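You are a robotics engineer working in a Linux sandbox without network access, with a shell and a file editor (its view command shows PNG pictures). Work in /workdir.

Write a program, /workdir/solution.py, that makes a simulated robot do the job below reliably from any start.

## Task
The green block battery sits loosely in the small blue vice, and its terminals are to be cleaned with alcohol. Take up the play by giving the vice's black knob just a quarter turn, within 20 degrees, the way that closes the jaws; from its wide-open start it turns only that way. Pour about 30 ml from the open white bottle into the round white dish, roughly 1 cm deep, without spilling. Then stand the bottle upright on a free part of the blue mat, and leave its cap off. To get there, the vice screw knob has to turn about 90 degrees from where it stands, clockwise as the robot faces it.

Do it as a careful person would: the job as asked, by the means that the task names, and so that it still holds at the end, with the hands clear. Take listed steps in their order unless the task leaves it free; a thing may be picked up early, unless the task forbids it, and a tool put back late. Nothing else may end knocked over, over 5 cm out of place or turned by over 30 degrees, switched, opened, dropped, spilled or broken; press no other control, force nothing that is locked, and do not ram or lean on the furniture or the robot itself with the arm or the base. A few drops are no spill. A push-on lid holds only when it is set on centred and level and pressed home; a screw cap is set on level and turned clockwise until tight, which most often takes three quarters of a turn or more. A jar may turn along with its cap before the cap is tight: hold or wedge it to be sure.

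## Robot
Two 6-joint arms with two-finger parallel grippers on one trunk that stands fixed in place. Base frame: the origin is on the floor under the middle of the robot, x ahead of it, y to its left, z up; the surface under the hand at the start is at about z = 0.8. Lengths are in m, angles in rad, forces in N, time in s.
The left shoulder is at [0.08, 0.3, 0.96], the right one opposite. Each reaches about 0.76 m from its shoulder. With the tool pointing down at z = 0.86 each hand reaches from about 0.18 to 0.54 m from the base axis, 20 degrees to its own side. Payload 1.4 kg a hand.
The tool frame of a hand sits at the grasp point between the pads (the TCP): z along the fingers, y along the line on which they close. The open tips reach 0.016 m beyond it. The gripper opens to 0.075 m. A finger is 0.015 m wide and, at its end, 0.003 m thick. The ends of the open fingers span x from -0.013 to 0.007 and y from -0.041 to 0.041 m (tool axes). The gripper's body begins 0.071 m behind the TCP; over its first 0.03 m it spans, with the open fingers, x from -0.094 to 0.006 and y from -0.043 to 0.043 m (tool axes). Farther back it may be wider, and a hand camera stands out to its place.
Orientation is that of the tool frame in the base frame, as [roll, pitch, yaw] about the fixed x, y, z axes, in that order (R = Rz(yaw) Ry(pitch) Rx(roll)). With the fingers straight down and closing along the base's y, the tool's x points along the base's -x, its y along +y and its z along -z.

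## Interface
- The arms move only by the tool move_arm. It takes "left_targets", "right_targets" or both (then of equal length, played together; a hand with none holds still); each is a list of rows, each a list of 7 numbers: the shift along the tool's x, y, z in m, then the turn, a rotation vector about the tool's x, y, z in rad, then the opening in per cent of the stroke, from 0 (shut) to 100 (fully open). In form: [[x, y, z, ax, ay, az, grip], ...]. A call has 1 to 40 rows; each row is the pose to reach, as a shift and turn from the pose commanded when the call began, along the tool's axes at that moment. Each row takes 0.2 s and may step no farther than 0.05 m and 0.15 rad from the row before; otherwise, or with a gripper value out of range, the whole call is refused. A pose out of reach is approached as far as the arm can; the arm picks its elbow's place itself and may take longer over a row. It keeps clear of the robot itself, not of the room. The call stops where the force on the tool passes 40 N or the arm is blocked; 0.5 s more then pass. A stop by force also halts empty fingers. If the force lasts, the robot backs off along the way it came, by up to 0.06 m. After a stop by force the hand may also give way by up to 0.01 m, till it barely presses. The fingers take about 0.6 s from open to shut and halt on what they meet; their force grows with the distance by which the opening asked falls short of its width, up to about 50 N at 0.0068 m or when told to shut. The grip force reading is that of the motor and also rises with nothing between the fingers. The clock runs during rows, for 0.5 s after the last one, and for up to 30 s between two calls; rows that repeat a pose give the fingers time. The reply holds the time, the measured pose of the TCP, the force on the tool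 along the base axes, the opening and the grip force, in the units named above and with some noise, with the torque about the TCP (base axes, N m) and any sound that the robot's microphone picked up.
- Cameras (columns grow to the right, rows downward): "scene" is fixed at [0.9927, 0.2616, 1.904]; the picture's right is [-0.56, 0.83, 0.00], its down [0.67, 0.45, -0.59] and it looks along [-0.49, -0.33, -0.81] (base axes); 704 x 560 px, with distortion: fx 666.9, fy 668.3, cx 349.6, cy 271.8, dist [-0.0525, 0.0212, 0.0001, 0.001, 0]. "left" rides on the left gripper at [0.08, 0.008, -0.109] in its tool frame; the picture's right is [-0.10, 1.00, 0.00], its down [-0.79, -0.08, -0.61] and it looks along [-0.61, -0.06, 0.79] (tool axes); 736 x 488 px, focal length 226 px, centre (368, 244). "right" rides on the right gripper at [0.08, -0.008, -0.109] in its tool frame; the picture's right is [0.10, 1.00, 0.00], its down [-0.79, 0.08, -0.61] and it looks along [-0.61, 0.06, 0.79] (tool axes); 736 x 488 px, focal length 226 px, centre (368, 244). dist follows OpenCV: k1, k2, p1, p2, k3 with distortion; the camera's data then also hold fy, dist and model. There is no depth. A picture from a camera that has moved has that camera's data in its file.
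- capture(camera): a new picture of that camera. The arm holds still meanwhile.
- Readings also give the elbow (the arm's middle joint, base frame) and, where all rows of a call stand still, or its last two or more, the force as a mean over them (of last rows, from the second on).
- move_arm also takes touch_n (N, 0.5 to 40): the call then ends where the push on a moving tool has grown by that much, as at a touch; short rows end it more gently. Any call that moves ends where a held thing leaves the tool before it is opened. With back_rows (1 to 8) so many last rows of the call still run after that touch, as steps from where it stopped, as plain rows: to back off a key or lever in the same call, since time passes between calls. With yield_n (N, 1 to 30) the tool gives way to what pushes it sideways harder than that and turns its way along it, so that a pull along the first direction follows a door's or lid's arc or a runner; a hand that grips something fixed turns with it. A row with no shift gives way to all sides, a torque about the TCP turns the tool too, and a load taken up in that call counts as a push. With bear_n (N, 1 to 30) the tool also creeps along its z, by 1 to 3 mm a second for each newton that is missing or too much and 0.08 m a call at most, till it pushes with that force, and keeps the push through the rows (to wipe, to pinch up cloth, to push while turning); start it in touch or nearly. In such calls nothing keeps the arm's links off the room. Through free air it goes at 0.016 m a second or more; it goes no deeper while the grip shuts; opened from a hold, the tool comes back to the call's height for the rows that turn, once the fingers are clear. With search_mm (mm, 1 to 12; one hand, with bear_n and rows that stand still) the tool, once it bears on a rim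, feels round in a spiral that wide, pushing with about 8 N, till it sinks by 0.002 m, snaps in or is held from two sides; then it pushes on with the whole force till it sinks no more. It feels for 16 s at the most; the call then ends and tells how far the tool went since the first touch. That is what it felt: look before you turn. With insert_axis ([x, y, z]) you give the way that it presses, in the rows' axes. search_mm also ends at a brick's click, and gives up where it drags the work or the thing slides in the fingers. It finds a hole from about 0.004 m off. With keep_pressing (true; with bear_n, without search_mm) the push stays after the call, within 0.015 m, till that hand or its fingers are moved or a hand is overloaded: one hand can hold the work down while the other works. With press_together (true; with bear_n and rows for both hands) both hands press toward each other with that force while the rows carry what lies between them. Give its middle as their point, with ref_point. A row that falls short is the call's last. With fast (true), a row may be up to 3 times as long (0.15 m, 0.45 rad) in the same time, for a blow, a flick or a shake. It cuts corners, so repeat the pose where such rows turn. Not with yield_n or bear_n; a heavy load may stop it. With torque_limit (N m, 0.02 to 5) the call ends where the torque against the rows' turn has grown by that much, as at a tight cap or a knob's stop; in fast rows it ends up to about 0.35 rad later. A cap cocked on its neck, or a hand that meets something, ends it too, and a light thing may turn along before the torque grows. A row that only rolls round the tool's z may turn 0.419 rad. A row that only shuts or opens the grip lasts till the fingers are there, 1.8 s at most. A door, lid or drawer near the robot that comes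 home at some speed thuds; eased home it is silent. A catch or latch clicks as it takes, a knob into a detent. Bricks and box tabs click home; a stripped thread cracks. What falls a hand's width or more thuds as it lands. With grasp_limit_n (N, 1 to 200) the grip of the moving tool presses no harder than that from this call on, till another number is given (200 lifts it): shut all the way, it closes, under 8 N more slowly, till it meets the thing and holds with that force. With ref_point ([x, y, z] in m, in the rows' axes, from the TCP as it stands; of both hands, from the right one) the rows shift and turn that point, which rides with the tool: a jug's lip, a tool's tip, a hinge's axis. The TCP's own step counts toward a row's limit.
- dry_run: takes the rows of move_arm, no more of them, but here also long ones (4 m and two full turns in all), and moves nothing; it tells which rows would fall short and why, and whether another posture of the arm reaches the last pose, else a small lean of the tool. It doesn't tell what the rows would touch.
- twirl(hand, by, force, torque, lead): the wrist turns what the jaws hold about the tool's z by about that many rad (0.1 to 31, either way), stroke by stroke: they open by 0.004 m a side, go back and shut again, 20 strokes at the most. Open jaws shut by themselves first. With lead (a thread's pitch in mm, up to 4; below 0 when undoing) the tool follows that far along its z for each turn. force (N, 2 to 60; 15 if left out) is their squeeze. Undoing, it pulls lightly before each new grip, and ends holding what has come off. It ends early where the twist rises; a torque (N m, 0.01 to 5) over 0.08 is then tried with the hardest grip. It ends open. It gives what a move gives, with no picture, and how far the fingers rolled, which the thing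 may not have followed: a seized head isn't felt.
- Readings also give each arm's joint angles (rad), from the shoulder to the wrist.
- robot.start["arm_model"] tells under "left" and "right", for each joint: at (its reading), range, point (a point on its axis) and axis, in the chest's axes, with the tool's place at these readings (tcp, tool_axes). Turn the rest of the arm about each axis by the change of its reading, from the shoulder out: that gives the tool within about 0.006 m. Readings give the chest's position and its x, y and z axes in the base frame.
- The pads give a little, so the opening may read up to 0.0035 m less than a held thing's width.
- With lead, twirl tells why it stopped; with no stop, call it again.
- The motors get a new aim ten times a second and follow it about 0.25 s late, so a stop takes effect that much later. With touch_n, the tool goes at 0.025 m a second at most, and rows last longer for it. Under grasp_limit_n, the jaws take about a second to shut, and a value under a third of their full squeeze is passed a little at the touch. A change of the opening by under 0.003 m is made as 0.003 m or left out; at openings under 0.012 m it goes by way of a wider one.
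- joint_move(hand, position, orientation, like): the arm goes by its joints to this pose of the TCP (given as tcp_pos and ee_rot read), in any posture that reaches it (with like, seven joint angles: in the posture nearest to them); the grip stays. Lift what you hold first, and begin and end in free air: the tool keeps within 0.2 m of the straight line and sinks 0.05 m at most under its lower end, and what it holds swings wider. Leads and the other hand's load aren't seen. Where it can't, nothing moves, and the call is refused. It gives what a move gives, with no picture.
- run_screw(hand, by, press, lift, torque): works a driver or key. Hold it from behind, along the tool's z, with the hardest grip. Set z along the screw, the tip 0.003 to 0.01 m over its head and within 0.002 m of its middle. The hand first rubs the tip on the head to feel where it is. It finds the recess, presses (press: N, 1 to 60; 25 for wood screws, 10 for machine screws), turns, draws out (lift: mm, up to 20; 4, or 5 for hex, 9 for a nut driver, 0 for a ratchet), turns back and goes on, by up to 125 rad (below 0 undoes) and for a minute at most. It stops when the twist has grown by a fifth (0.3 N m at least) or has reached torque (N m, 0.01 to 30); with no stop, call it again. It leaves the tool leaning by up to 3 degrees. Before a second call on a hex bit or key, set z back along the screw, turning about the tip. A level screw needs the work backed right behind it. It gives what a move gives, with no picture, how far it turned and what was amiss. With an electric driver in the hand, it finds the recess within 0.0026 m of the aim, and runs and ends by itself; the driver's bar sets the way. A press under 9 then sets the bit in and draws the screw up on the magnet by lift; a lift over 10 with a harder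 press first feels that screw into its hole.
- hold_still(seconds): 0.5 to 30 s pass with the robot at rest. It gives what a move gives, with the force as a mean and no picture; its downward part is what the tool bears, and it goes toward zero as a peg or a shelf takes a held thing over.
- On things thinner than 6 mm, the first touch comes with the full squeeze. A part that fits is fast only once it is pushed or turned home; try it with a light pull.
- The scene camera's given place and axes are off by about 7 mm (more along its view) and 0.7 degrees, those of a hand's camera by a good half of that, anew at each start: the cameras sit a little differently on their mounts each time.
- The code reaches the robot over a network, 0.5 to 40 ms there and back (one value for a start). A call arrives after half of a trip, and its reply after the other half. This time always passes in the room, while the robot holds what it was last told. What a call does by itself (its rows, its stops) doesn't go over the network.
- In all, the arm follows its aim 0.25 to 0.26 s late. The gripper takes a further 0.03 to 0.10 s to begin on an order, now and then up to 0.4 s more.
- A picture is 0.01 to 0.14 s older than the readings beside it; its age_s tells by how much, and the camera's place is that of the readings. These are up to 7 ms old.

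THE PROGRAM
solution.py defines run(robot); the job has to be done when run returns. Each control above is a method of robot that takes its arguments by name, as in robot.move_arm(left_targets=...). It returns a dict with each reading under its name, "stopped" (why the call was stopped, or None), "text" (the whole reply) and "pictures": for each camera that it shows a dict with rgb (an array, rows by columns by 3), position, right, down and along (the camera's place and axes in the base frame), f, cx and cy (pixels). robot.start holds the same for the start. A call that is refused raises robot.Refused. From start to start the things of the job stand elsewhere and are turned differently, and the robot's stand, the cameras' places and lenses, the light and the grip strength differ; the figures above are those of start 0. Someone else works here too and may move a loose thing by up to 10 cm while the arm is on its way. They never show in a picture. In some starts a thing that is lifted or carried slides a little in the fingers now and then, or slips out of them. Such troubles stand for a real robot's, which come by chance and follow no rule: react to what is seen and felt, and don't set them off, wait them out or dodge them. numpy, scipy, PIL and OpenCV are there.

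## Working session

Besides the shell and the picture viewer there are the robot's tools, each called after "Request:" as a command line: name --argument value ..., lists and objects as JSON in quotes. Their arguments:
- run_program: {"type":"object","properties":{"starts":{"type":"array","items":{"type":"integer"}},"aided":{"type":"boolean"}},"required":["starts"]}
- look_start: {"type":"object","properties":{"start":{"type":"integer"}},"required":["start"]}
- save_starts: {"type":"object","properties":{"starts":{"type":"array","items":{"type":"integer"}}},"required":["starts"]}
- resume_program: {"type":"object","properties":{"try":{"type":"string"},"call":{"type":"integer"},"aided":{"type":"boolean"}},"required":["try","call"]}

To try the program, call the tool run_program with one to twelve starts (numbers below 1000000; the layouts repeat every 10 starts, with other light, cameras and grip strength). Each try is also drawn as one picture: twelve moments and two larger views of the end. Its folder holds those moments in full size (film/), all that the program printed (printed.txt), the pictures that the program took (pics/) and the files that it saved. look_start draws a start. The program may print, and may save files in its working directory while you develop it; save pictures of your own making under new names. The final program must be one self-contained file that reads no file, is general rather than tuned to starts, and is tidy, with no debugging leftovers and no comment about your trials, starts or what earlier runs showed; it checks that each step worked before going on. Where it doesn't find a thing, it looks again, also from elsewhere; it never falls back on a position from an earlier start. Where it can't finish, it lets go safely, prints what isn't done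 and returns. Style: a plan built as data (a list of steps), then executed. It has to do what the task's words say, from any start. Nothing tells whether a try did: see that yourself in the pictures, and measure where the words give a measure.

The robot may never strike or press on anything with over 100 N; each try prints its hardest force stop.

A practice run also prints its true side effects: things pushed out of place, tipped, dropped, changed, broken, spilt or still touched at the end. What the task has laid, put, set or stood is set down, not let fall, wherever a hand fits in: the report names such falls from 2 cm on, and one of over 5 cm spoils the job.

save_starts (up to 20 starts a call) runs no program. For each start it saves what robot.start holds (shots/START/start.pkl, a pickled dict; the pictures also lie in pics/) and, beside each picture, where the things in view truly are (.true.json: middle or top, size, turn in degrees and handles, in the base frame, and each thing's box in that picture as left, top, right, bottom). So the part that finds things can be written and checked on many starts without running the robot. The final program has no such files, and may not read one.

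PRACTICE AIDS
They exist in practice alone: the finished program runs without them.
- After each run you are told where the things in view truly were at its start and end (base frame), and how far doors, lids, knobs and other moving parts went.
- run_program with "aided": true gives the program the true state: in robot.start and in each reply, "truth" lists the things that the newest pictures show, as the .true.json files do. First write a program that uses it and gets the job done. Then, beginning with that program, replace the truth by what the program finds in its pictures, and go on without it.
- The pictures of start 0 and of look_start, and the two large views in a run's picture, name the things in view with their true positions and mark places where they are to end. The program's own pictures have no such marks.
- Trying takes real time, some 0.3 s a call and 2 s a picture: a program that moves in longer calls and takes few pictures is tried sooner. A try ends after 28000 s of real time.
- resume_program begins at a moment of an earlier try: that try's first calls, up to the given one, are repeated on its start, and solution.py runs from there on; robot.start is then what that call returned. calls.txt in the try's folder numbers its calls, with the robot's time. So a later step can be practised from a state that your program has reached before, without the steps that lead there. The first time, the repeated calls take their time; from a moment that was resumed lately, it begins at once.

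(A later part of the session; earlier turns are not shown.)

```bash
cd /workdir; ls; ls dev src; wc -l src/*; cat src/a_head.py src/b_arm.py
```

```text
dev
pics
runs
shots
solution.py
src
start0
dev:
aided1.py
aided2.py
base.py
build.sh
crop.py
data.py
exp1.py
exp2.py
exp3.py
exp4.py
exp5.py
fault.py
kin.py
knobtrace.py
knobtrace2.py
lib.py
mk.sh
mock.py
opt2.py
opt_dims.py
show.py
t_2042.py
t_cache.py
t_cam.py
t_cam2.py
t_drop.py
t_expo.py
t_false.py
t_far.py
t_final.py
t_flow.py
t_gauge.py
t_hand.py
t_hold.py
t_level.py
t_margin.py
t_mat.py
t_mouth.py
t_reach.py
t_scene.py
t_scene2.py
t_slip.py
t_stand.py
t_stop.py
t_v20.py
t_var.py
t_vb.py
tile.py
trace.py
viz.py

src:
a_head.py
b_arm.py
c_see.py
d_plan.py
e_job.py
  114 src/a_head.py
  230 src/b_arm.py
  365 src/c_see.py
  174 src/d_plan.py
  447 src/e_job.py
 1330 total
"""Nip up the vice, pour 30 ml of alcohol into the dish and stand the bottle on the mat.

The left hand turns the knob and then watches the dish; the right hand takes the bottle.
Things are found in the scene picture and measured again from close by with the hand cameras,
by fitting their known shapes.  All poses are 4 x 4 matrices in the base frame.
"""
import copy
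import itertools
from collections import Counter, namedtuple

import cv2
import numpy as np
from scipy.spatial import ConvexHull
from scipy.spatial.transform import Rotation
from scipy.stats import trim_mean

deg = np.radians
X, Y, Z = np.eye(3)

TABLE = 0.8
MAT_TOP = 0.802
STROKE = 0.075
STAND_CORNER = np.array([0.21, 0.43, 0.925])

BOTTLE_RADIUS, BOTTLE_HEIGHT, MOUTH_RADIUS = 0.025, 0.133, 0.01
DISH_RADIUS, DISH_BORE, DISH_HEIGHT, DISH_FLOOR = 0.035, 0.032, 0.03, 0.0039
KNOB_RADIUS, KNOB_HEIGHT = 0.015, 0.028

KNOB_TURN = deg(90)
POUR_ML = 30.0
ML_PER_METRE = 1e6 * np.pi * DISH_BORE ** 2

GRASP_PITCH, GRASP_HEIGHT, GRASP_DEPTH = deg(25), 0.064, 0.003
KNOB_PITCH, KNOB_OPENING = deg(62), 0.046
AIM_TILT, DRY_TILT, LAST_TILT = deg(50), deg(62), deg(104)
CARRY_HEIGHT = 0.045
TRAVEL_Z = 1.01
SAG = 0.04


class Trouble(Exception):
    """A step cannot go on."""


# ---------------------------------------------------------------- geometry

norm, inverse = np.linalg.norm, np.linalg.inv


def unit(v):
    return np.asarray(v, float) / norm(v)


def turn(vector):
    """Rotation matrix of a rotation vector."""
    return cv2.Rodrigues(np.asarray(vector, float))[0]


def turn_vector(rotation):
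    return Rotation.from_matrix(rotation).as_rotvec()


def pose(rotation, position):
    matrix = np.eye(4)
    matrix[:3, :3], matrix[:3, 3] = rotation, position
    return matrix


def apply(frame, points):
    return np.asarray(points) @ frame[:3, :3].T + frame[:3, 3]


def nudged(frame, shift, spin=(0, 0, 0)):
    """The frame shifted, and turned about its own origin, along the base axes."""
    return pose(turn(spin) @ frame[:3, :3], frame[:3, 3] + shift)


def gap(goal, frame):
    """Shift and turn that take the frame to the goal."""
    return goal[:3, 3] - frame[:3, 3], turn_vector(goal[:3, :3] @ frame[:3, :3].T)


def spacing(first, second):
    """Level distance between the origins of two frames."""
    return norm(first[:2, 3] - second[:2, 3])


def between(start, goal, step, swing):
    """Evenly spaced poses after start, up to and including goal."""
    shift, spin = gap(goal, start)
    count = int(np.ceil(max(norm(shift) / step, norm(spin) / swing, 1)))
    return [nudged(start, shift * i / count, spin * i / count) for i in range(1, count + 1)]


def level(azimuth):
    return np.array([np.cos(azimuth), np.sin(azimuth), 0.0])


def azimuth_of(vector):
    return np.arctan2(vector[1], vector[0])


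def pointing(heading, pitch):
    """Tool axes for fingers that point along a heading, pitched down, and close level."""
    along = np.cos(pitch) * level(heading) - np.sin(pitch) * Z
    across = level(heading + np.pi / 2)
    return np.column_stack([np.cross(across, along), across, along])


def standing(position, yaw=0.0, height=TABLE):
    """Frame of a thing that stands upright."""
    return pose(turn(Z * yaw), [position[0], position[1], height])


# ---------------------------------------------------------------- the arms

def hand_balls(opening):
    """The hand as balls (x, y, z, radius) in the tool frame."""
    half = opening / 2
    balls = [(-0.044, 0, -0.12, 0.034), (-0.044, 0, -0.16, 0.034), (-0.095, 0, -0.167, 0.036),
             (0.015, 0, -0.118, 0.008), (0.045, 0, -0.118, 0.008), (0.087, 0, -0.118, 0.017)]
    balls += [(x, y, -0.083, 0.016) for x in (-0.005, -0.044, -0.083) for y in (-0.035, 0, 0.035)]
    for side in (-1, 1):
        balls += [(-0.003, side * (half + 0.002), 0.01, 0.007),
                  (-0.008, side * (half + 0.005), -0.018, 0.013)]
        balls += [(x, side * (half + 0.012), -0.057, 0.014) for x in (-0.003, -0.04, -0.078)]
    return np.array(balls)


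def placed(frame, balls):
    return np.column_stack([apply(frame, balls[:, :3]), balls[:, 3]])


def headroom(balls):
    """Least height of the balls over the table."""
    return (balls[:, 2] - balls[:, 3]).min() - TABLE


def room(balls, posts):
    """Least distance from the balls to the robot's stand and to upright posts (x, y, radius, top)."""
    to_stand = norm(np.maximum(np.abs(balls[:, :3]) - STAND_CORNER, 0), axis=1)
    beside = np.maximum(norm(balls[:, None, :2] - posts[:, :2], axis=2) - posts[:, 2], 0)
    above = np.maximum(balls[:, None, 2] - posts[:, 3], 0)
    return (np.column_stack([to_stand, np.hypot(beside, above)]).min(1) - balls[:, 3]).min()


def apart(first, second):
    """Least distance between two sets of balls."""
    distance = norm(first[:, None, :3] - second[None, :, :3], axis=2)
    return (distance - first[:, None, 3] - second[None, :, 3]).min()


class Chain:
    """Forward and inverse kinematics of one arm."""

    def __init__(self, start, side):
        model = start["arm_model"][side]
        chest = pose(np.array(start["chest axes"]).T, start["chest position"])
        self.used = [i for i, axis in enumerate(model["axis"]) if norm(axis) > 0.5]
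        self.axes = [unit(chest[:3, :3] @ model["axis"][i]) for i in self.used]
        self.points = apply(chest, np.array(model["point"])[self.used])
        self.home = np.array(model["at"])[self.used]
        self.low, self.high = np.array(model["range"])[self.used].T
        tool_axes = Rotation.from_matrix(np.array(model["tool_axes"]).T).as_matrix()
        self.tool = chest @ pose(tool_axes, model["tcp"])

    def forward(self, angles):
        """Tool pose, joint axes and joint points."""
        rotation, shift, axes, points = np.eye(3), np.zeros(3), [], []
        for axis, point, change in zip(self.axes, self.points, angles - self.home):
            axes.append(rotation @ axis)
            points.append(rotation @ point + shift)
            rotation = rotation @ turn(axis * change)
            shift = points[-1] - rotation @ point
        return pose(rotation, shift) @ self.tool, np.array(axes), np.array(points)

    def solve(self, goal, angles=None):
        """Joint angles that reach the goal, or None."""
        angles = self.home if angles is None else angles
        for _ in range(30):
            tool, axes, points = self.forward(angles)
            shift, spin = gap(goal, tool)
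            error = np.concatenate([shift, 0.2 * spin])
            if norm(error) < 3e-4:
                return angles
            jacobian = np.vstack([np.cross(axes, tool[:3, 3] - points).T, 0.2 * axes.T])
            step = jacobian.T @ np.linalg.solve(jacobian @ jacobian.T + 1e-4 * np.eye(6), error)
            angles = np.clip(angles + step * min(1, 0.5 / np.abs(step).max()), self.low, self.high)
        return None

    def slack(self, poses):
        """How far all joints stay from their ends over the poses, sag allowed for; -1 if out of reach."""
        least, angles = np.inf, None
        for goal in poses + [nudged(goal, Z * SAG) for goal in poses[::-1]]:
            angles = self.solve(goal, angles)
            if angles is None:
                return -1.0
            least = min(least, (angles - self.low).min(), (self.high - angles).min())
        return least

    def drawn_in(self, goal):
        """The goal, or a pose a little nearer to the shoulder where it lies at the end of the arm's reach."""
        inward = -level(self.bearing(goal[:3, 3]))
        nearer = (nudged(goal, inward * distance) for distance in np.arange(0, 0.06, 0.01))
        return next((tool for tool in nearer if self.slack([nudged(tool, -0.02 * inward)]) > 0), goal)

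    def balls(self, goal, opening):
        """Hand and forearm as balls in the base frame."""
        balls = placed(goal, hand_balls(opening))
        angles = self.solve(goal)
        if angles is None:
            return balls
        elbow, wrist = self.forward(angles)[2][2:4]
        forearm = [(*(wrist + (elbow - wrist) * t), 0.042) for t in np.linspace(0, 1, 6)]
        return np.vstack([balls, forearm])

    def bearing(self, point):
        return azimuth_of(point - self.points[0])


class Arm:
    """One arm.  The joints are soft, so the command is led ahead by the lag last measured."""

    def __init__(self, robot, side):
        self.robot, self.side = robot, side
        self.chain = Chain(robot.start, side)
        self.reply = robot.start
        self.command = self.goal = self.pose
        self.lead = np.zeros(3), np.zeros(3)
        self.opening = STROKE
        self.mount = mount_error(robot.start["pictures"][side], self.pose, self.width)

    @property
    def pose(self):
        rotation = Rotation.from_euler("xyz", self.reply[self.side + "_ee_rot"]).as_matrix()
        return pose(rotation, self.reply[self.side + "_tcp_pos"])

    @property
    def width(self):
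        return self.reply[self.side + "_grip_width"]

    def look(self):
        """A picture from the hand's camera, with the hand itself left out."""
        picture = Picture(self.robot.capture(camera=self.side)["pictures"][self.side], self.pose)
        picture.frame[:3, 3] += self.pose[:3, :3] @ self.mount
        for body in hand_bodies(self.width):
            picture.blank(apply(self.pose, body))
        return picture

    def send(self, goals, **options):
        """One call of move_arm, one row for each goal."""
        commands = [nudged(goal, *self.lead) for goal in goals]
        back = inverse(self.command)
        rows = [[*step[:3, 3].tolist(), *turn_vector(step[:3, :3]).tolist(), 100 * self.opening / STROKE]
                for step in (back @ command for command in commands)]
        self.reply = self.robot.move_arm(**{self.side + "_targets": rows}, **options)
        self.command, self.goal = commands[-1], goals[-1]
        stopped = self.reply["stopped"]
        if stopped or "out of reach" in self.reply["text"]:
            self.command = self.goal = self.pose
            self.lead = np.zeros(3), np.zeros(3)
            raise Trouble(f"the {self.side} arm was stopped: {stopped or 'out of reach'}")

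    def correct(self, gain=1.0):
        """Add what the arm fell short by to the lead."""
        shift, spin = gap(self.goal, self.pose)
        self.lead = (np.clip(self.lead[0] + gain * shift, -0.07, 0.07),
                     np.clip(self.lead[1] + gain * spin, -0.15, 0.15))

    def follow(self, goals, step=0.025, swing=0.1, rows=6):
        """Go through the goals, correcting the lead every few rows."""
        path = []
        for goal in goals:
            path += between(path[-1] if path else self.goal, goal, step, swing)
        for first in range(0, len(path), rows):
            self.correct(0.6)
            self.ease(path[first:first + rows])

    def ease(self, goals):
        """Send the goals, with extra rows first where a new lead makes the first step long."""
        first = nudged(goals[0], *self.lead)
        spin_back = turn(-self.lead[1])
        run_in = [pose(spin_back @ c[:3, :3], c[:3, 3] - self.lead[0])
                  for c in between(self.command, first, 0.04, 0.13)[:-1]]
        self.send(run_in + list(goals))

    def settle(self, near=0.002, tries=5):
        """Creep until the arm reads where it is meant to be."""
        for _ in range(tries):
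            shift, spin = gap(self.goal, self.pose)
            if norm(shift) < near and norm(spin) < 6 * near:
                break
            self.correct()
            self.ease([self.goal])

    def relax(self):
        """Stop pushing on whatever holds the hand where it is."""
        self.ease([self.pose])

    def move(self, goal, near=0.002, tries=5, **pace):
        self.follow([goal], **pace)
        self.settle(near, tries)

    def raised(self, goal):
        """The goal lifted to travelling height, pitched towards 45 degrees as far as reach demands."""
        above = nudged(goal, Z * max(0, TRAVEL_Z - goal[2, 3]))
        easy = pose(pointing(self.chain.bearing(above[:3, 3]), deg(45)), above[:3, 3])
        for candidate in [above] + between(above, easy, 1, 0.1):
            if self.chain.slack([candidate]) > 0.2:
                return candidate
        raise Trouble(f"the {self.side} arm cannot get there")

    def travel(self, goal, near=0.004):
        """With an empty hand: rise, cross above everything on the bench and come down on the goal."""
        start, end = self.raised(self.goal), self.raised(goal)
        self.move(start, near=0.015)
        first, last = self.chain.solve(start), self.chain.solve(end)
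        count = int(np.abs(last - first).max() / 0.08) + 1
        path = [self.chain.forward(first + (last - first) * i / count)[0] for i in range(1, count)]
        path = [nudged(p, Z * max(0, TRAVEL_Z - p[2, 3])) for p in path]
        self.follow(path + [end], step=0.035, swing=0.12, rows=12)
        self.move(goal, near)

    def grip(self, opening, **options):
        self.opening = opening
        self.send([self.goal] * 3, **options)

    def withdraw(self, opening):
        """Open and back out of whatever the fingers may be round, and park."""
        if self.pose[2, 3] < TABLE + 0.16:
            self.grip(opening)
            back = self.goal @ pose(np.eye(3), -0.05 * Z)
            if self.chain.slack([back]) > 0.05:
                self.move(back, near=0.01, step=0.012)
        self.park()

    def park(self):
        """Go up and out to the side, where the scene camera sees past the arm."""
        sign = 1 if self.side == "left" else -1
        goal = pose(pointing(sign * deg(50), deg(55)), [0.25, sign * 0.51, 1.04])
        if norm(gap(goal, self.goal)[0]) > 0.02:
            self.travel(goal, near=0.02)
```

```bash
cd /workdir; cat src/c_see.py
```

```text
# ---------------------------------------------------------------- pictures and shapes

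def unclipped(rgb):
    """The colours, with burnt-out channels made up from the others as for the picture's pale things."""
    rgb = rgb.astype(np.float32)
    pixels = rgb[::4, ::4].reshape(-1, 3)
    paleness = pixels.min(1) * (pixels.max(1) < 252)
    white = np.median(pixels[paleness >= np.percentile(paleness, 75)], axis=0)
    return np.where(rgb < 252, rgb, white * (rgb / white).max(2, keepdims=True))


class Picture:
    """A picture as planes of brightness, blueness and greenness, all logarithmic."""

    def __init__(self, data, tool=None):
        self.frame = pose(np.column_stack([data["right"], data["down"], data["along"]]), data["position"])
        self.tool = tool
        self.focal = np.array([data["f"], data.get("fy", data["f"])])
        self.centre = np.array([data["cx"], data["cy"]]) - 0.5
        self.dist = data.get("dist", np.zeros(5))
        smooth = cv2.GaussianBlur(unclipped(data["rgb"]), (0, 0), 0.6)
        red, green, blue = cv2.split(np.log(smooth + 12))
        self.planes = np.dstack([(red + green + blue) / 3, blue - red, green - (red + blue) / 2])
        self.planes -= np.median(self.planes[::4, ::4], axis=(0, 1))

    @property
    def eye(self):
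        return self.frame[:3, 3]

    def project(self, points):
        local = (points - self.eye) @ self.frame[:3, :3]
        flat = local[..., :2] / np.maximum(local[..., 2:], 0.01)
        square = np.minimum((flat ** 2).sum(-1, keepdims=True), 4)
        return self.centre + self.focal * flat * (1 + self.dist[0] * square + self.dist[1] * square ** 2)

    def sample(self, pixels):
        """The planes at pixels (rows, columns, 2); NaN outside the picture and where it is blanked."""
        return cv2.remap(self.planes, pixels.astype(np.float32), None, cv2.INTER_LINEAR,
                         borderValue=(np.nan,) * 3)

    def blank(self, points):
        """Leave out what a convex body with these corners hides."""
        mask = np.zeros(self.planes.shape[:2], np.uint8)
        cv2.fillConvexPoly(mask, cv2.convexHull(np.int32(self.project(points))), 1)
        self.planes[cv2.dilate(mask, np.ones((7, 7))) > 0] = np.nan


def box(xs, ys, zs):
    return np.array(list(itertools.product(xs, ys, zs)))


def drum(*rings, count=32):
    """Corners of a round body about z with rings (radius, height)."""
    return np.array([radius * level(angle) + Z * height for radius, height in rings
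                     for angle in np.linspace(0, 2 * np.pi, count, endpoint=False)])


class Shape:
    """A thing as convex parts (corners, colour); colours are planes less those of the table."""

    def __init__(self, parts, pitch=0.003, is_round=True):
        self.corners = [corners for corners, _ in parts]
        self.faces = [np.unique(ConvexHull(corners).equations.round(9), axis=0) for corners in self.corners]
        self.colours = np.array([colour for _, colour in parts] + [(0, 0, 0)], float)
        self.pitch, self.is_round = pitch, is_round

    def part_seen(self, eye, targets):
        """Index of the part that each ray meets first; the last index stands for none."""
        depths = []
        for faces in self.faces:
            rate = (targets - eye) @ faces[:, :3].T + 1e-12
            crossing = -(faces[:, :3] @ eye + faces[:, 3]) / rate
            enter = np.where(rate < 0, crossing, -np.inf).max(1)
            depths.append(np.where(enter < np.where(rate > 0, crossing, np.inf).min(1), enter, np.inf))
        return np.argmin(depths + [np.full(len(targets), 1e9)], axis=0)

    def outline(self, eye):
        """Points on the edges that show from the eye, their tangents, and the colour steps across them.

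        The step is zero where a pale part meets the background, which may be lighter or darker.
        """
        along = unit(self.corners[0].mean(0) - eye)
        right = unit(np.cross(along, [0.01, 0.02, 1]))
        axes = np.column_stack([right, np.cross(along, right), along])
        points, tangents, owners = [], [], []
        for index, corners in enumerate(self.corners):
            local = (corners - eye) @ axes
            order = cv2.convexHull(np.float32(100 * local[:, :2] / local[:, 2:]), returnPoints=False)[:, 0]
            loop = corners[np.append(order, order[0])]
            sides = np.diff(loop, axis=0)
            lengths = norm(sides, axis=1)
            starts = np.cumsum(lengths) - lengths
            marks = np.arange(self.pitch / 2, lengths.sum(), self.pitch)
            side = np.searchsorted(starts, marks) - 1
            tangents.append(sides[side] / lengths[side, None])
            points.append(loop[side] + tangents[-1] * (marks - starts[side])[:, None])
            owners.append(np.full(len(marks), index))
        points, tangents, owners = map(np.concatenate, (points, tangents, owners))
        outward = np.cross(tangents, points - eye)
        outward /= norm(outward, axis=1, keepdims=True)
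        inner, outer = (self.part_seen(eye, points + outward * side) for side in (-0.0004, 0.0004))
        steps = self.colours[inner] - self.colours[outer]
        shown = (inner == owners) & steps.any(1)
        steps[(outer == len(self.corners)) & (norm(steps, axis=1) < 0.2)] = 0
        return points[shown], tangents[shown], steps[shown]


WHITE, BLUE, BLACK, GREEN = (0.05, 0, 0), (-0.7, 0.9, 0), (-1.1, 0.1, 0), (-0.7, 0.4, 0.55)

BOTTLE = Shape([(drum((0.022, 0), (BOTTLE_RADIUS, 0.003), (BOTTLE_RADIUS, 0.02)), (-0.1, 0, 0)),
                (drum((0.0253, 0.02), (0.0253, 0.0695)), WHITE),
                (drum((0.0253, 0.0695), (0.0253, 0.078)), BLUE),
                (drum((BOTTLE_RADIUS, 0.078), (BOTTLE_RADIUS, 0.098), (0.013, 0.1155)), WHITE),
                (drum((0.014, 0.1155), (0.014, 0.1175)), BLUE),
                (drum((0.012, 0.1175), (0.012, BOTTLE_HEIGHT)), WHITE),
                (drum((MOUTH_RADIUS, BOTTLE_HEIGHT), (MOUTH_RADIUS, BOTTLE_HEIGHT + 0.0001)), (-0.6, 0, 0))])
DISH = Shape([(drum((DISH_RADIUS - 0.001, 0), (DISH_RADIUS, DISH_HEIGHT - 0.0002), count=48), WHITE),
              (drum((DISH_RADIUS, DISH_HEIGHT - 0.0002), (DISH_RADIUS, DISH_HEIGHT), count=48), (0.25, 0, 0)),
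              (drum((DISH_BORE, DISH_HEIGHT), (DISH_BORE, DISH_HEIGHT + 0.0001), count=48), (0, 0, 0))])
VICE = Shape([(np.vstack([box((0.011, 0.131), (-0.035, 0.035), (0, 0.008)),
                          box((0.018, 0.124), (-0.042, 0.042), (0, 0.008))]), BLUE),
              (drum((0.0142, -0.009), (0.0142, 0.006))[:, [2, 1, 0]] + Z * KNOB_HEIGHT, BLACK),
              (box((0.011, 0.0245), (-0.014, 0.014), (0.008, 0.038)), BLUE),
              (box((0.058, 0.075), (-0.031, 0.031), (0.008, 0.052)), BLUE),
              (box((0.075, 0.078), (-0.031, 0.031), (0.022, 0.05)), BLACK),
              (box((0.079, 0.1), (-0.022, 0.024), (0.021, 0.047)), GREEN),
              (box((0.101, 0.105), (-0.031, 0.031), (0.022, 0.05)), BLACK),
              (box((0.105, 0.122), (-0.031, 0.031), (0.008, 0.052)), BLUE)], pitch=0.004, is_round=False)


def fingers(opening):
    """The ends of the two fingers in the tool frame."""
    end = np.vstack([box((-0.01, 0.007), (0, 0.003), (0.016,)), box((-0.027, 0.006), (0, 0.009), (-0.013,))])
    return Shape([((end + Y * (opening / 2 + 0.0005)) * [1, side, 1], BLACK) for side in (-1, 1)], pitch=0.0015)


def hand_bodies(opening):
    """Corners of convex bodies that cover the hand, in the tool frame."""
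    tip = box((-0.013, 0.007), (0, 0.004), (0.016,))
    middle = box((-0.028, 0.007), (0, 0.011), (-0.013,))
    root = box((-0.06, 0.007), (0, 0.03), (-0.06,))
    bodies = [(np.vstack(pair) + Y * opening / 2) * [1, side, 1]
              for pair in ((tip, middle), (middle, root)) for side in (-1, 1)]
    return bodies + [box((-0.094, 0.007), (-0.06, 0.06), (-0.056, -0.1))]


# ---------------------------------------------------------------- fitting shapes to pictures

def traced(picture, shape, frame):
    """The shape's outline at that pose: points in its own frame, pixels, outward normals, colour steps."""
    points, tangents, steps = shape.outline(apply(inverse(frame), picture.eye))
    pixels = picture.project(apply(frame, points))
    ahead = picture.project(apply(frame, points + 1e-4 * tangents)) - pixels
    normals = ahead[:, ::-1] * [1, -1] / (norm(ahead, axis=1, keepdims=True) + 1e-9)
    return points, pixels, normals, steps


def likeness(inside, outside, steps):
    """How well the colours (point, offset, plane) on both sides match the expected steps; 1 is a good edge."""
    seen, size = inside - outside, norm(steps, axis=1)[:, None] + 1e-6
    along = np.einsum("ptc,pc->pt", seen, steps) / size
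    strength = np.sqrt(np.einsum("ptc,ptc->pt", seen, seen)) + 1e-6
    tinted, dark = (inside[..., 1] ** 2 + inside[..., 2] ** 2) / 0.2, np.minimum(inside[..., 0] + 0.3, 0)
    pale = 1 / (1 + tinted ** 2 + 8 * dark ** 4)
    return np.where(size < 0.01, pale * np.minimum(strength / 0.12, 1 + 0.1 * strength),
                    along * np.abs(along) / strength / (0.4 * size))


def slopes_of(picture, place, spread, values, points):
    """Pixels that the points move for one spread of each parameter: (point, 2, parameter)."""
    pixels = picture.project(apply(place(values), points))
    return np.dstack([picture.project(apply(place(values + 0.01 * nudge), points)) - pixels
                      for nudge in np.diag(spread)]) / 0.01


def trust_in(steps):
    """Edges of white on the pale table count less than those with a known colour step."""
    return np.where(steps.any(1), 1.0, 0.4)


def fit(picture, shape, place, spread, start=None, reaches=(6, 4, 3, 2, 2, 2)):
    """Parameters for which the shape at place(parameters) lies on the picture's edges, and how well."""
    values = np.zeros(len(spread)) if start is None else start
    for reach in reaches:
        points, pixels, normals, steps = traced(picture, shape, place(values))
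        if len(points) < 10:
            return values, 0.0
        offsets = np.arange(-reach - 1.5, reach + 1.6, 0.5)
        profiles = picture.sample(pixels[:, None] + normals[:, None] * offsets[:, None])
        match = likeness(profiles[:, :-4], profiles[:, 4:], steps)
        trust = trust_in(steps) * ~np.isnan(match).any(1)
        match, offsets = np.nan_to_num(match), offsets[3:-3]
        before, here, after = match[:, :-2], match[:, 1:-1], match[:, 2:]
        merit = np.tanh(np.maximum(here, 0)) * ((here >= before) & (here > after))
        best = np.arange(len(points)), (merit * np.exp(-0.7 * (offsets / reach) ** 2)).argmax(1)
        bend = np.maximum(2 * here[best] - before[best] - after[best], 1e-6)
        found = offsets[best[1]] + np.clip(0.25 * (after[best] - before[best]) / bend, -0.25, 0.25)
        slopes = np.einsum("pc,pck->pk", normals, slopes_of(picture, place, spread, values, points))
        change = np.zeros(len(spread))
        for _ in range(4):
            weights = 0.5 * trust * merit[best] / (1 + ((found - slopes @ change) / (0.3 * reach)) ** 2)
            change = np.linalg.solve(slopes.T @ (weights[:, None] * slopes) + np.eye(len(spread)),
                                     slopes.T @ (weights * found) - values / spread)
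        values = values + change * spread
    agreed = merit[best] * np.exp(-0.5 * (found - slopes @ change) ** 2)
    return values, (trust * agreed).sum() / max(trust.sum(), 0.6 * trust_in(steps).sum())


def slide(picture, shape, frame, reach, stride):
    """The shift in pixels at which the shape's outline matches best, and how well."""
    _, pixels, normals, steps = traced(picture, shape, frame)
    some = slice(None, None, len(pixels) // 100 + 1)
    pixels, normals, steps = pixels[some], stride * normals[some], steps[some]
    line = np.arange(-reach, reach + 1, stride)
    shifts = np.dstack(np.meshgrid(line, line)).reshape(-1, 2)
    inside, outside = (picture.sample((pixels + side * normals)[:, None] + shifts) for side in (-1, 1))
    trust = trust_in(steps) ** 2
    scores = trust @ np.tanh(np.nan_to_num(likeness(inside, outside, steps))) / trust.sum()
    return shifts[scores.argmax()], scores.max()


def search(picture, shape, place, spread, starts, reach, stride):
    """Slide the shape about from each start, and fit it from the likeliest."""
    leads = []
    for start in starts:
        origin = place(start)[:3, 3]
        in_frame = np.all(np.abs(picture.project(origin) - picture.centre) < picture.centre + 20)
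        if in_frame and (origin - picture.eye) @ picture.frame[:3, 2] > 0.06:
            leads.append((*slide(picture, shape, place(start), reach, stride), start))
    results = [(np.zeros(len(spread)), 0.0)]
    for shift, _, start in sorted(leads, key=lambda lead: -lead[1])[:6]:
        points = shape.outline(apply(inverse(place(start)), picture.eye))[0][::5]
        slopes = slopes_of(picture, place, spread, start, points).reshape(-1, len(spread))
        change = np.linalg.solve(slopes.T @ slopes + np.eye(len(spread)), slopes.T @ np.tile(shift, len(points)))
        reaches = stride * np.array([3, 2, 1.5, 1, 1, 1])
        results.append(fit(picture, shape, place, spread, start + change * spread, np.maximum(reaches, 2)))
    best = max(results, key=lambda result: result[1])
    return max(best, fit(picture, shape, place, spread, best[0]), key=lambda result: result[1]) if leads else best


def find_in_scene(picture, shape):
    """Where the thing stands on the bench by the fixed camera, and how well it matches."""
    yaws = [0] if shape.is_round else deg(np.arange(-60, 61, 15))
    starts = np.array(list(itertools.product(np.arange(0.3, 0.8, 0.06), np.arange(-0.36, 0.43, 0.06), yaws)))
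    stride = 1 if shape.is_round else 2
    values, quality = search(picture, shape, lambda v: standing(v, v[2]), np.ones(3), starts, 20, stride)
    return standing(values, values[2] * (not shape.is_round)), quality


Sighting = namedtuple("Sighting", "place apparent quality")


def find_from_hand(picture, shape, guess, radius):
    """Look for a standing thing within a radius of the guess.

    The hand's error in height and angle is fitted along with the thing's shift and yaw.  The place
    is where the hand's readings have to go to meet the thing; apparent is its pose in the picture.
    """
    def apparent(values):
        true_tool = nudged(picture.tool, Z * values[3], values[4:])
        return picture.tool @ inverse(true_tool) @ nudged(guess, [*values[:2], 0], Z * values[2])

    line = np.arange(-radius, radius + 0.001, 0.025)
    yaws = deg([-24, 0, 24]) if radius > 0.05 and not shape.is_round else [0]
    starts = [np.array([x, y, yaw, 0, 0, 0, 0]) for x in line for y in line for yaw in yaws
              if np.hypot(x, y) < radius + 0.013]
    spread = np.array([0.2, 0.2, 0.001 if shape.is_round else 0.5, 0.004, *deg([3, 3, 3])])
    values, quality = search(picture, shape, apparent, spread, starts, 30, 2)
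    return Sighting(nudged(guess, [*values[:2], -values[3]], Z * values[2]), apparent(values), quality)


def find_held(picture, hold):
    """The bottle's pose in the tool frame and how well it matches: near the given pose, else slipped down."""
    def place(values):
        return picture.tool @ pose(turn(values[3:]), values[:3]) @ hold

    spread = np.array([0.008, 0.002, 0.008, 0.03, 0.08, 0.03])
    values, quality = search(picture, BOTTLE, place, spread, [np.zeros(6)], 24, 2)
    if quality < 0.35:
        starts = [np.concatenate([-drop * hold[:3, 2], lean * hold[:3, 0]])
                  for drop in (0.015, 0.03, 0.045) for lean in (-0.15, 0, 0.15)]
        slipped = search(picture, BOTTLE, place, np.array([0.015, 0.004, 0.015, 0.15, 0.15, 0.15]), starts, 24, 2)
        if slipped[1] > quality + 0.08:
            values, quality = slipped
    return inverse(picture.tool) @ place(values), quality


def find_mouth(picture, bottle):
    """How far the bottle's mouth is from where that pose would have it, and how well the bottle matches."""
    middle = pose(np.eye(3), Z * 0.07)

    def place(values):
        return nudged(bottle @ middle, values[:3], values[3:]) @ inverse(middle)

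    spread = np.array([0.008, 0.008, 0.004, 0.04, 0.04, 0.04])
    values, quality = search(picture, BOTTLE, place, spread, [np.zeros(6)], 24, 2)
    return apply(place(values), Z * BOTTLE_HEIGHT) - apply(bottle, Z * BOTTLE_HEIGHT), quality


def mount_error(data, tool, opening):
    """How far the hand camera sits from its given place (tool axes), from where it sees the fingers."""
    shift, quality = fit(Picture(data), fingers(opening), lambda v: tool @ pose(np.eye(3), v), np.full(3, 0.004),
                         reaches=(14, 10, 7, 5, 3, 2, 2))
    return -shift * (quality > 0.15)


def read_dish(picture, dish):
    """The ml in the dish (0 while too shallow to read), and how much bluer its floor is than its wall.

    The liquid tints the far inner wall faintly blue up to its level.
    """
    shift, quality = fit(picture, DISH, lambda v: nudged(dish, v), np.full(3, 0.002), reaches=(4, 2, 2))
    if quality < 0.24 or norm(shift) > 0.005:
        raise Trouble("the dish is no longer where it was")
    heights = np.arange(-0.004, DISH_HEIGHT, 0.00025)
    away = azimuth_of(-apply(inverse(dish), picture.eye))
    arc = DISH_BORE * np.array([level(away + angle) for angle in deg(np.arange(-60, 61, 1.5))])
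    wall = picture.sample(picture.project(apply(dish, arc + Z * heights[:, None, None])))
    shown = (np.abs(wall[..., 0] - np.nanmedian(wall[..., 0])) < 0.7).all(0)
    if shown.mean() < 0.35:
        raise Trouble("the wall of the dish is hidden")
    blueness = trim_mean(wall[:, shown, 1], 0.15, axis=1)
    steps = np.convolve(blueness, np.repeat([-0.1, 0, 0.1], [10, 1, 10]), "same")
    steps[(heights < 0.0065) | (heights > 0.0265)] = 0
    tint = blueness[heights < DISH_FLOOR].mean() - blueness[(heights > 0.02) & (heights < 0.027)].mean()
    return (heights[steps.argmax()] - DISH_FLOOR) * ML_PER_METRE * (steps.max() > 0.02), tint


class TopView:
    """The bench from above: how much bare mat lies round each cell, and low clutter as posts.

    Clutter is whatever lies on the mat, and anything blue beside it, such as the cap.
    """

    CELL = 0.0025

    def __init__(self, picture):
        xs, ys = np.arange(0.3, 1.0, self.CELL), np.arange(-0.7, 0.5, self.CELL)
        self.cells = np.dstack(np.meshgrid(xs, ys, MAT_TOP, indexing="ij"))
        brightness, blueness, greenness = cv2.split(np.nan_to_num(picture.sample(picture.project(self.cells))))
        blue = brightness + blueness / 2 - greenness / 3
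        mat = blueness > max(0.7, 0.55 * np.percentile(blueness, 97))
        bare = mat & (cv2.morphologyEx(blue, cv2.MORPH_BLACKHAT, np.ones((7, 7))) < 0.22)
        self.clearance = self.depth_within(bare)
        core = np.uint8(self.depth_within(mat) > 0.024)
        if core.any():
            cv2.fillConvexPoly(core, cv2.convexHull(cv2.findNonZero(core)), 1)
        from_core = self.CELL * cv2.distanceTransform(1 - core, cv2.DIST_L2, 5)
        clutter = ((from_core < 0.012) & ~bare) | ((from_core > 0.038) & (self.depth_within(blueness > 0.4) > 0.004))
        taken = cv2.dilate(np.uint8(clutter), np.ones((4, 4)))[::4, ::4] > 0
        self.posts = self.cells[::4, ::4][taken][:, [0, 1, 2, 2]] * [1, 1, 0, 1] + [0, 0, 0.004, 0.022]

    def depth_within(self, mask):
        return self.CELL * cv2.distanceTransform(np.pad(np.uint8(mask), 1), cv2.DIST_L2, 5)[1:-1, 1:-1]

    def clearance_at(self, frame):
        return self.clearance.flat[norm(self.cells - frame[:3, 3], axis=2).argmin()]

    def spots(self):
        """Places with room for the bottle, and their clearance."""
        cells, clearance = self.cells[::3, ::3], self.clearance[::3, ::3]
        roomy = clearance > BOTTLE_RADIUS + 0.005
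        return list(zip(cells[roomy], clearance[roomy]))
```

```bash
cd /workdir; cat src/d_plan.py; cat dev/build.sh dev/trace.py
```

```text
# ---------------------------------------------------------------- choosing poses

CAMERA_AT = np.array([0.08, 0.0, -0.109])
CAMERA_ALONG = np.array([-0.61, 0.0, 0.79])
CAMERA_DOWN = np.array([-0.79, 0.0, -0.61])
BOTTLE_BALLS = np.array([(0, 0, z, 0.027) for z in (0.02, 0.04, 0.06, 0.085)] + [(0, 0, 0.122, 0.016)])


def knob_pose(vice, roll, lift=0.0):
    """Tool pose on the knob, short of the bracket behind it and leaning about the screw (the vice's x)."""
    on_axis = pose(turn(X * roll), [0, 0, KNOB_HEIGHT])
    return vice @ on_axis @ pose(pointing(0, KNOB_PITCH), [-0.013, 0, 0.007 + lift])


def choose_stroke(arm, vice, rest, posts):
    """First and last lean of the hand for the next part of the turn, leaning away from what is near."""
    def clear(stroke):
        tools = [knob_pose(vice, roll, lift) for roll in stroke for lift in (0, 0.035)]
        if arm.chain.slack(tools) < 0.05:
            return -1.0
        return min(0.02, *(room(placed(tool, hand_balls(KNOB_OPENING)), posts) for tool in tools))

    wide, narrow = (rest / np.ceil(rest / deg(most)) for most in (50, 32))
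    stroke = max([(-wide / 2, wide / 2), (-narrow / 2, narrow / 2), (-narrow, 0), (0, narrow)], key=clear)
    if clear(stroke) < 0:
        raise Trouble("the hand cannot get at the knob")
    return stroke


def grasp_pose(bottle, heading, back=0.0, lift=0.0, pitch=GRASP_PITCH):
    place = bottle[:3, 3] + (GRASP_DEPTH - back) * level(heading) + (GRASP_HEIGHT + lift) * Z
    return pose(pointing(heading, pitch), place)


def lookout(arm, place, heading):
    """A pose high behind the place, from which the camera looks down on it as steeply as reach allows."""
    for pitch in deg([56, 50, 44, 38]):
        tool = grasp_pose(place, heading, 0.08, 0.14, pitch)
        if arm.chain.slack([tool]) > 0.2:
            return tool
    raise Trouble(f"the {arm.side} hand cannot look there")


def choose_grasp(arm, bottle, posts):
    """Heading from which the arm best reaches the bottle."""
    best, choice = 0.0, None
    for offset in deg(np.arange(-60, 61, 5)):
        heading = arm.chain.bearing(bottle[:3, 3]) + offset
        path = [grasp_pose(bottle, heading, *where) for where in ((0.07, 0.06), (0.07, 0), (0, 0), (0, 0.06))]
        clear = min(room(placed(tool, hand_balls(STROKE)), posts) for tool in path)
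        merit = min(arm.chain.slack(path), 0.35) * min(clear, 0.035) / (1 + 0.3 * abs(offset))
        if clear > 0.005 and merit > best:
            best, choice = merit, heading
    if choice is None:
        raise Trouble("the hand cannot get at the bottle")
    return choice


def righted(tool, hold):
    """The tool pose turned just so far that the bottle is upright."""
    axis = (tool @ hold)[:3, 2]
    normal = np.cross(axis, Z)
    return nudged(tool, 0, normal * np.arctan2(norm(normal), axis[2]) / (norm(normal) + 1e-9))


def loaded_balls(tool, hold):
    return np.vstack([placed(tool, hand_balls(2 * BOTTLE_RADIUS)), placed(tool @ hold, BOTTLE_BALLS)])


class Pour:
    """The bottle's way from upright beside the dish to tipped over it."""

    def __init__(self, dish, heading, side):
        self.centre, self.heading = dish[:3, 3].copy(), heading
        self.toward = level(heading + side)

    def bottle(self, tilt):
        tipped = turn(np.cross(Z, self.toward) * tilt)
        early = np.clip(1 - tilt / deg(45), 0, 1)
        foot_drop = BOTTLE_HEIGHT * np.cos(tilt) + (BOTTLE_RADIUS - MOUTH_RADIUS) * np.sin(tilt)
        height = max(0.068, foot_drop + 0.032 + (CARRY_HEIGHT - 0.032) * early)
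        lip = self.centre - self.toward * (0.01 + 0.1 * early) + Z * height
        return pose(tipped @ turn(Z * self.heading), lip - tipped @ (self.toward * MOUTH_RADIUS + Z * BOTTLE_HEIGHT))

    def tool(self, tilt, hold):
        return self.bottle(tilt) @ inverse(hold)


def hidden(eye, targets, balls):
    """Share of the targets that the balls hide from the eye."""
    rays, to_balls = targets - eye, balls[:, :3] - eye
    along = np.clip(rays @ to_balls.T / (rays ** 2).sum(1)[:, None], 0, 1)
    miss = norm(along[:, :, None] * rays[:, None] - to_balls[None], axis=2)
    return (miss < balls[:, 3]).any(1).mean()


def dish_views(arm, dish, posts):
    """Poses from which the arm's camera sees the far inner wall of the dish."""
    views = []
    middle = dish[:3, 3] + Z * 0.015
    rim = np.array([dish[:3, 3] + 0.05 * level(a) + Z * DISH_HEIGHT for a in deg(np.arange(0, 360, 45))])
    for around, distance, aside, pitch in itertools.product(
            deg(np.arange(-90, 91, 15)), (0.15, 0.18, 0.22, 0.27, 0.32), deg([-40, -20, 20, 40]), deg([40, 55])):
        heading = arm.chain.bearing(middle) + around
        eye = middle - distance * (np.cos(deg(40)) * level(heading) - np.sin(deg(40)) * Z)
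        axes = pointing(heading + aside, pitch)
        tool = pose(axes, eye - axes @ CAMERA_AT)
        local = (rim - eye) @ axes
        depth = local @ CAMERA_ALONG
        if (np.abs(local @ CAMERA_DOWN) > 0.95 * depth).any() or (np.abs(local[:, 1]) > 1.4 * depth).any():
            continue
        gripper = hand_balls(0)[hand_balls(0)[:, 0] < 0.03]
        if hidden(eye, rim, placed(tool, gripper)) or arm.chain.slack([tool]) < 0.15:
            continue
        balls = arm.chain.balls(tool, 0)
        if min(room(balls, posts), headroom(balls)) > 0.025:
            wall = np.array([dish[:3, 3] + DISH_BORE * level(heading + a) + Z * z
                             for a in deg([-60, -30, 0, 30, 60]) for z in (0.005, 0.02)])
            views.append((tool, eye, wall, balls, distance))
    return views


def choose_pour(carrier, watcher, dish, hold, posts):
    """A way to pour, and a pose for the other hand to watch from; posts are the things but the dish."""
    views = dish_views(watcher, dish, np.vstack([posts, [*dish[:2, 3], DISH_RADIUS, TABLE + DISH_HEIGHT]]))
    best, choice = np.inf, None
    for offset, side in itertools.product(deg(np.arange(-20, 51, 10)), deg([40, 50, 60, 70])):
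        pour = Pour(dish, carrier.chain.bearing(dish[:3, 3]) + offset, side)
        tools = [pour.tool(tilt, hold) for tilt in deg([0, 25, 50, 75, 90, 100])]
        slack = carrier.chain.slack(tools)
        if slack < 0.15:
            continue
        bodies = [np.vstack([carrier.chain.balls(tool, 2 * BOTTLE_RADIUS), placed(tool @ hold, BOTTLE_BALLS)])
                  for tool in tools]
        swept, pouring = np.vstack(bodies), np.vstack(bodies[3:])
        low = min(room(swept, posts), headroom(swept))
        for tool, eye, wall, balls, distance in views:
            spare = apart(swept, balls)
            cost = (10 * distance + side + 3 * hidden(eye, wall, pouring + [0, 0, 0, 0.006])
                    + 3 * max(0, 0.35 - slack) + 60 * max(0, 0.05 - spare) + 100 * max(0, 0.02 - low))
            if spare > 0.025 and low > 0 and cost < best:
                best, choice = cost, (pour, tool)
    if choice is None:
        raise Trouble("there is no room to pour")
    return choice


def choose_stand(arm, spots, hold, posts):
    """Tool pose that stands the bottle on the best of the spots (place, clearance)."""
    options = []
    for place, clearance in spots:
        reach = norm(place[:2] - arm.chain.points[0, :2])
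        if reach < 0.76:
            options.append(((min(clearance, 0.05) - BOTTLE_RADIUS) * (1.5 - reach), place))
    best, choice = 0.0, None
    for worth, place in sorted(options, key=lambda option: -option[0]):
        for offset, lean in itertools.product(deg([0, -15, 15, -30, 30]), deg([0, -4, 4, -8, 8])):
            merit = worth / (1 + 0.2 * abs(offset) + 3 * abs(lean))
            if merit <= best:
                continue
            heading = arm.chain.bearing(place) + offset
            tool = standing(place, heading, place[2]) @ pose(turn(Y * lean), [0, 0, 0]) @ inverse(hold)
            path = [nudged(tool, -0.07 * level(heading) + 0.03 * Z), tool, nudged(tool, Z * CARRY_HEIGHT)]
            balls = np.vstack([placed(step, hand_balls(STROKE)) for step in path[:2]])
            merit *= np.clip(min(room(balls, posts) / 0.025, headroom(balls) / 0.016), 0, 1)
            if merit > best and room(placed(tool @ hold, BOTTLE_BALLS), posts) > 0:
                merit *= np.clip((arm.chain.slack(path) - 0.2) / 0.55, 0, 1) ** 2
                if merit > best:
                    best, choice = merit, tool
    if choice is None:
        raise Trouble("no free place for the bottle is within reach")
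    return choice

#!/bin/bash
cd /workdir; cat src/a_head.py src/b_arm.py src/c_see.py src/d_plan.py src/e_job.py "$@" > solution.py; python -m pyflakes solution.py 2>/dev/null; awk 'length>120{print FILENAME": "FNR" is "length}' solution.py; wc -l solution.py


# development trace
import time as _time
np.set_printoptions(precision=4, suppress=True, linewidth=200)
_log = []
def _wrap(name, show):
    f = globals()[name]
    def g(*a, **k):
        t = _time.process_time()
        try:
            r = f(*a, **k)
        except Trouble as e:
            _say(name, 'TROUBLE', e); raise
        _say(name, show(r, *a), f'{_time.process_time() - t:.2f}s'); return r
    globals()[name] = g
def _say(*a):
    with open('log.txt', 'a') as f: print(f'{_now[0]:6.1f}', *a, file=f)
_now = [0.0]; _arms = {}
_send = Arm.send
def _send2(self, goals, **o):
    _arms[self.side] = self
    try: _send(self, goals, **o)
    finally: _now[0] = self.reply['time_s']
Arm.send = _send2
_n = lambda s: {id(VICE): 'vice', id(BOTTLE): 'bottle', id(DISH): 'dish'}[id(s)]
_wrap('find_in_scene', lambda r, p, s: f'{_n(s)} {r[0][:2, 3]} yaw {np.degrees(azimuth_of(r[0][:3, 0])):.0f} q {r[1]:.2f}')
_wrap('find_from_hand', lambda r, p, s, g, rad: f'{_n(s)} r={rad} {r.place[:3, 3]} yaw {np.degrees(azimuth_of(r.place[:3, 0])):.0f} q {r.quality:.2f}')
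_wrap('find_held', lambda r, p, h: f'q {r[1]:.2f} mouth {1000 * (apply(inverse(h) @ r[0], Z * .133) - Z * .133).round(4)} rot {np.degrees(turn_vector((inverse(h) @ r[0])[:3, :3])).round(1)} w {_arms["right"].width}')
_wrap('find_mouth', lambda r, p, b: f'{(r[0] * 1000).round(1)} q {r[1]:.2f}')
_wrap('read_dish', lambda r, p, d: f'ml {r[0]:.1f} tint {r[1] * 1000:.0f} tilt {np.degrees(np.arccos(min(1, (_arms["right"].pose @ _job[0].hold)[2, 2]))):.1f}')
_wrap('choose_grasp', lambda r, *a: f'{np.degrees(r):.0f}')
_wrap('choose_stroke', lambda r, *a: f'{np.degrees(r).round()}')
_wrap('choose_pour', lambda r, *a: f'head {np.degrees(r[0].heading):.0f} toward {np.degrees(azimuth_of(r[0].toward)):.0f} eye {apply(r[1], CAMERA_AT) - r[0].centre}')
_wrap('choose_stand', lambda r, arm, s, h, p: f'{(r @ h)[:3, 3]} head {np.degrees(azimuth_of(r[:3, 2])):.0f}')
_job = [None]; _init = Job.__init__
def _init2(self, robot):
    _job[0] = self; _init(self, robot)
Job.__init__ = _init2
_set_down = Job.set_down
def _set_down2(self, tool):
    ease = Arm.ease
    def ease2(arm, goals):
        ease(arm, goals)
        _say('  down goal', round(1000 * (arm.goal[2, 3] - tool[2, 3]), 1), 'pose', (1000 * gap(arm.pose, tool)[0]).round(1), np.degrees(gap(arm.pose, tool)[1]).round(1), 'F', arm.reply['right_ft_force'], 'herr', round(1000 * self.height_error, 1), _truth(arm))
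        if self.hold is None: Arm.ease = ease
    Arm.ease = ease2
    try: _set_down(self, tool)
    finally: Arm.ease = ease
Job.set_down = _set_down2

def _truth(arm):
    if 'truth' not in arm.robot.start: return ''
    return [(t['centre'], t['tilt']) for t in arm.robot.capture(camera='right')['truth'] if t['name'] == 'alcohol bottle']

_send3 = Arm.send
def _send4(self, goals, **o):
    c = nudged(goals[-1], *self.lead); lead = self.lead
    try: _send3(self, goals, **o)
    except Trouble:
        a = self.chain.solve(c)
        _say('SEND', c[:3, 3], 'lead', lead, 'ik', a, 'joints', self.reply[self.side + '_joint angles'], self.chain.low, self.chain.high, self.reply['text'][:420].replace('\n', ' / ')); raise
Arm.send = _send4
```

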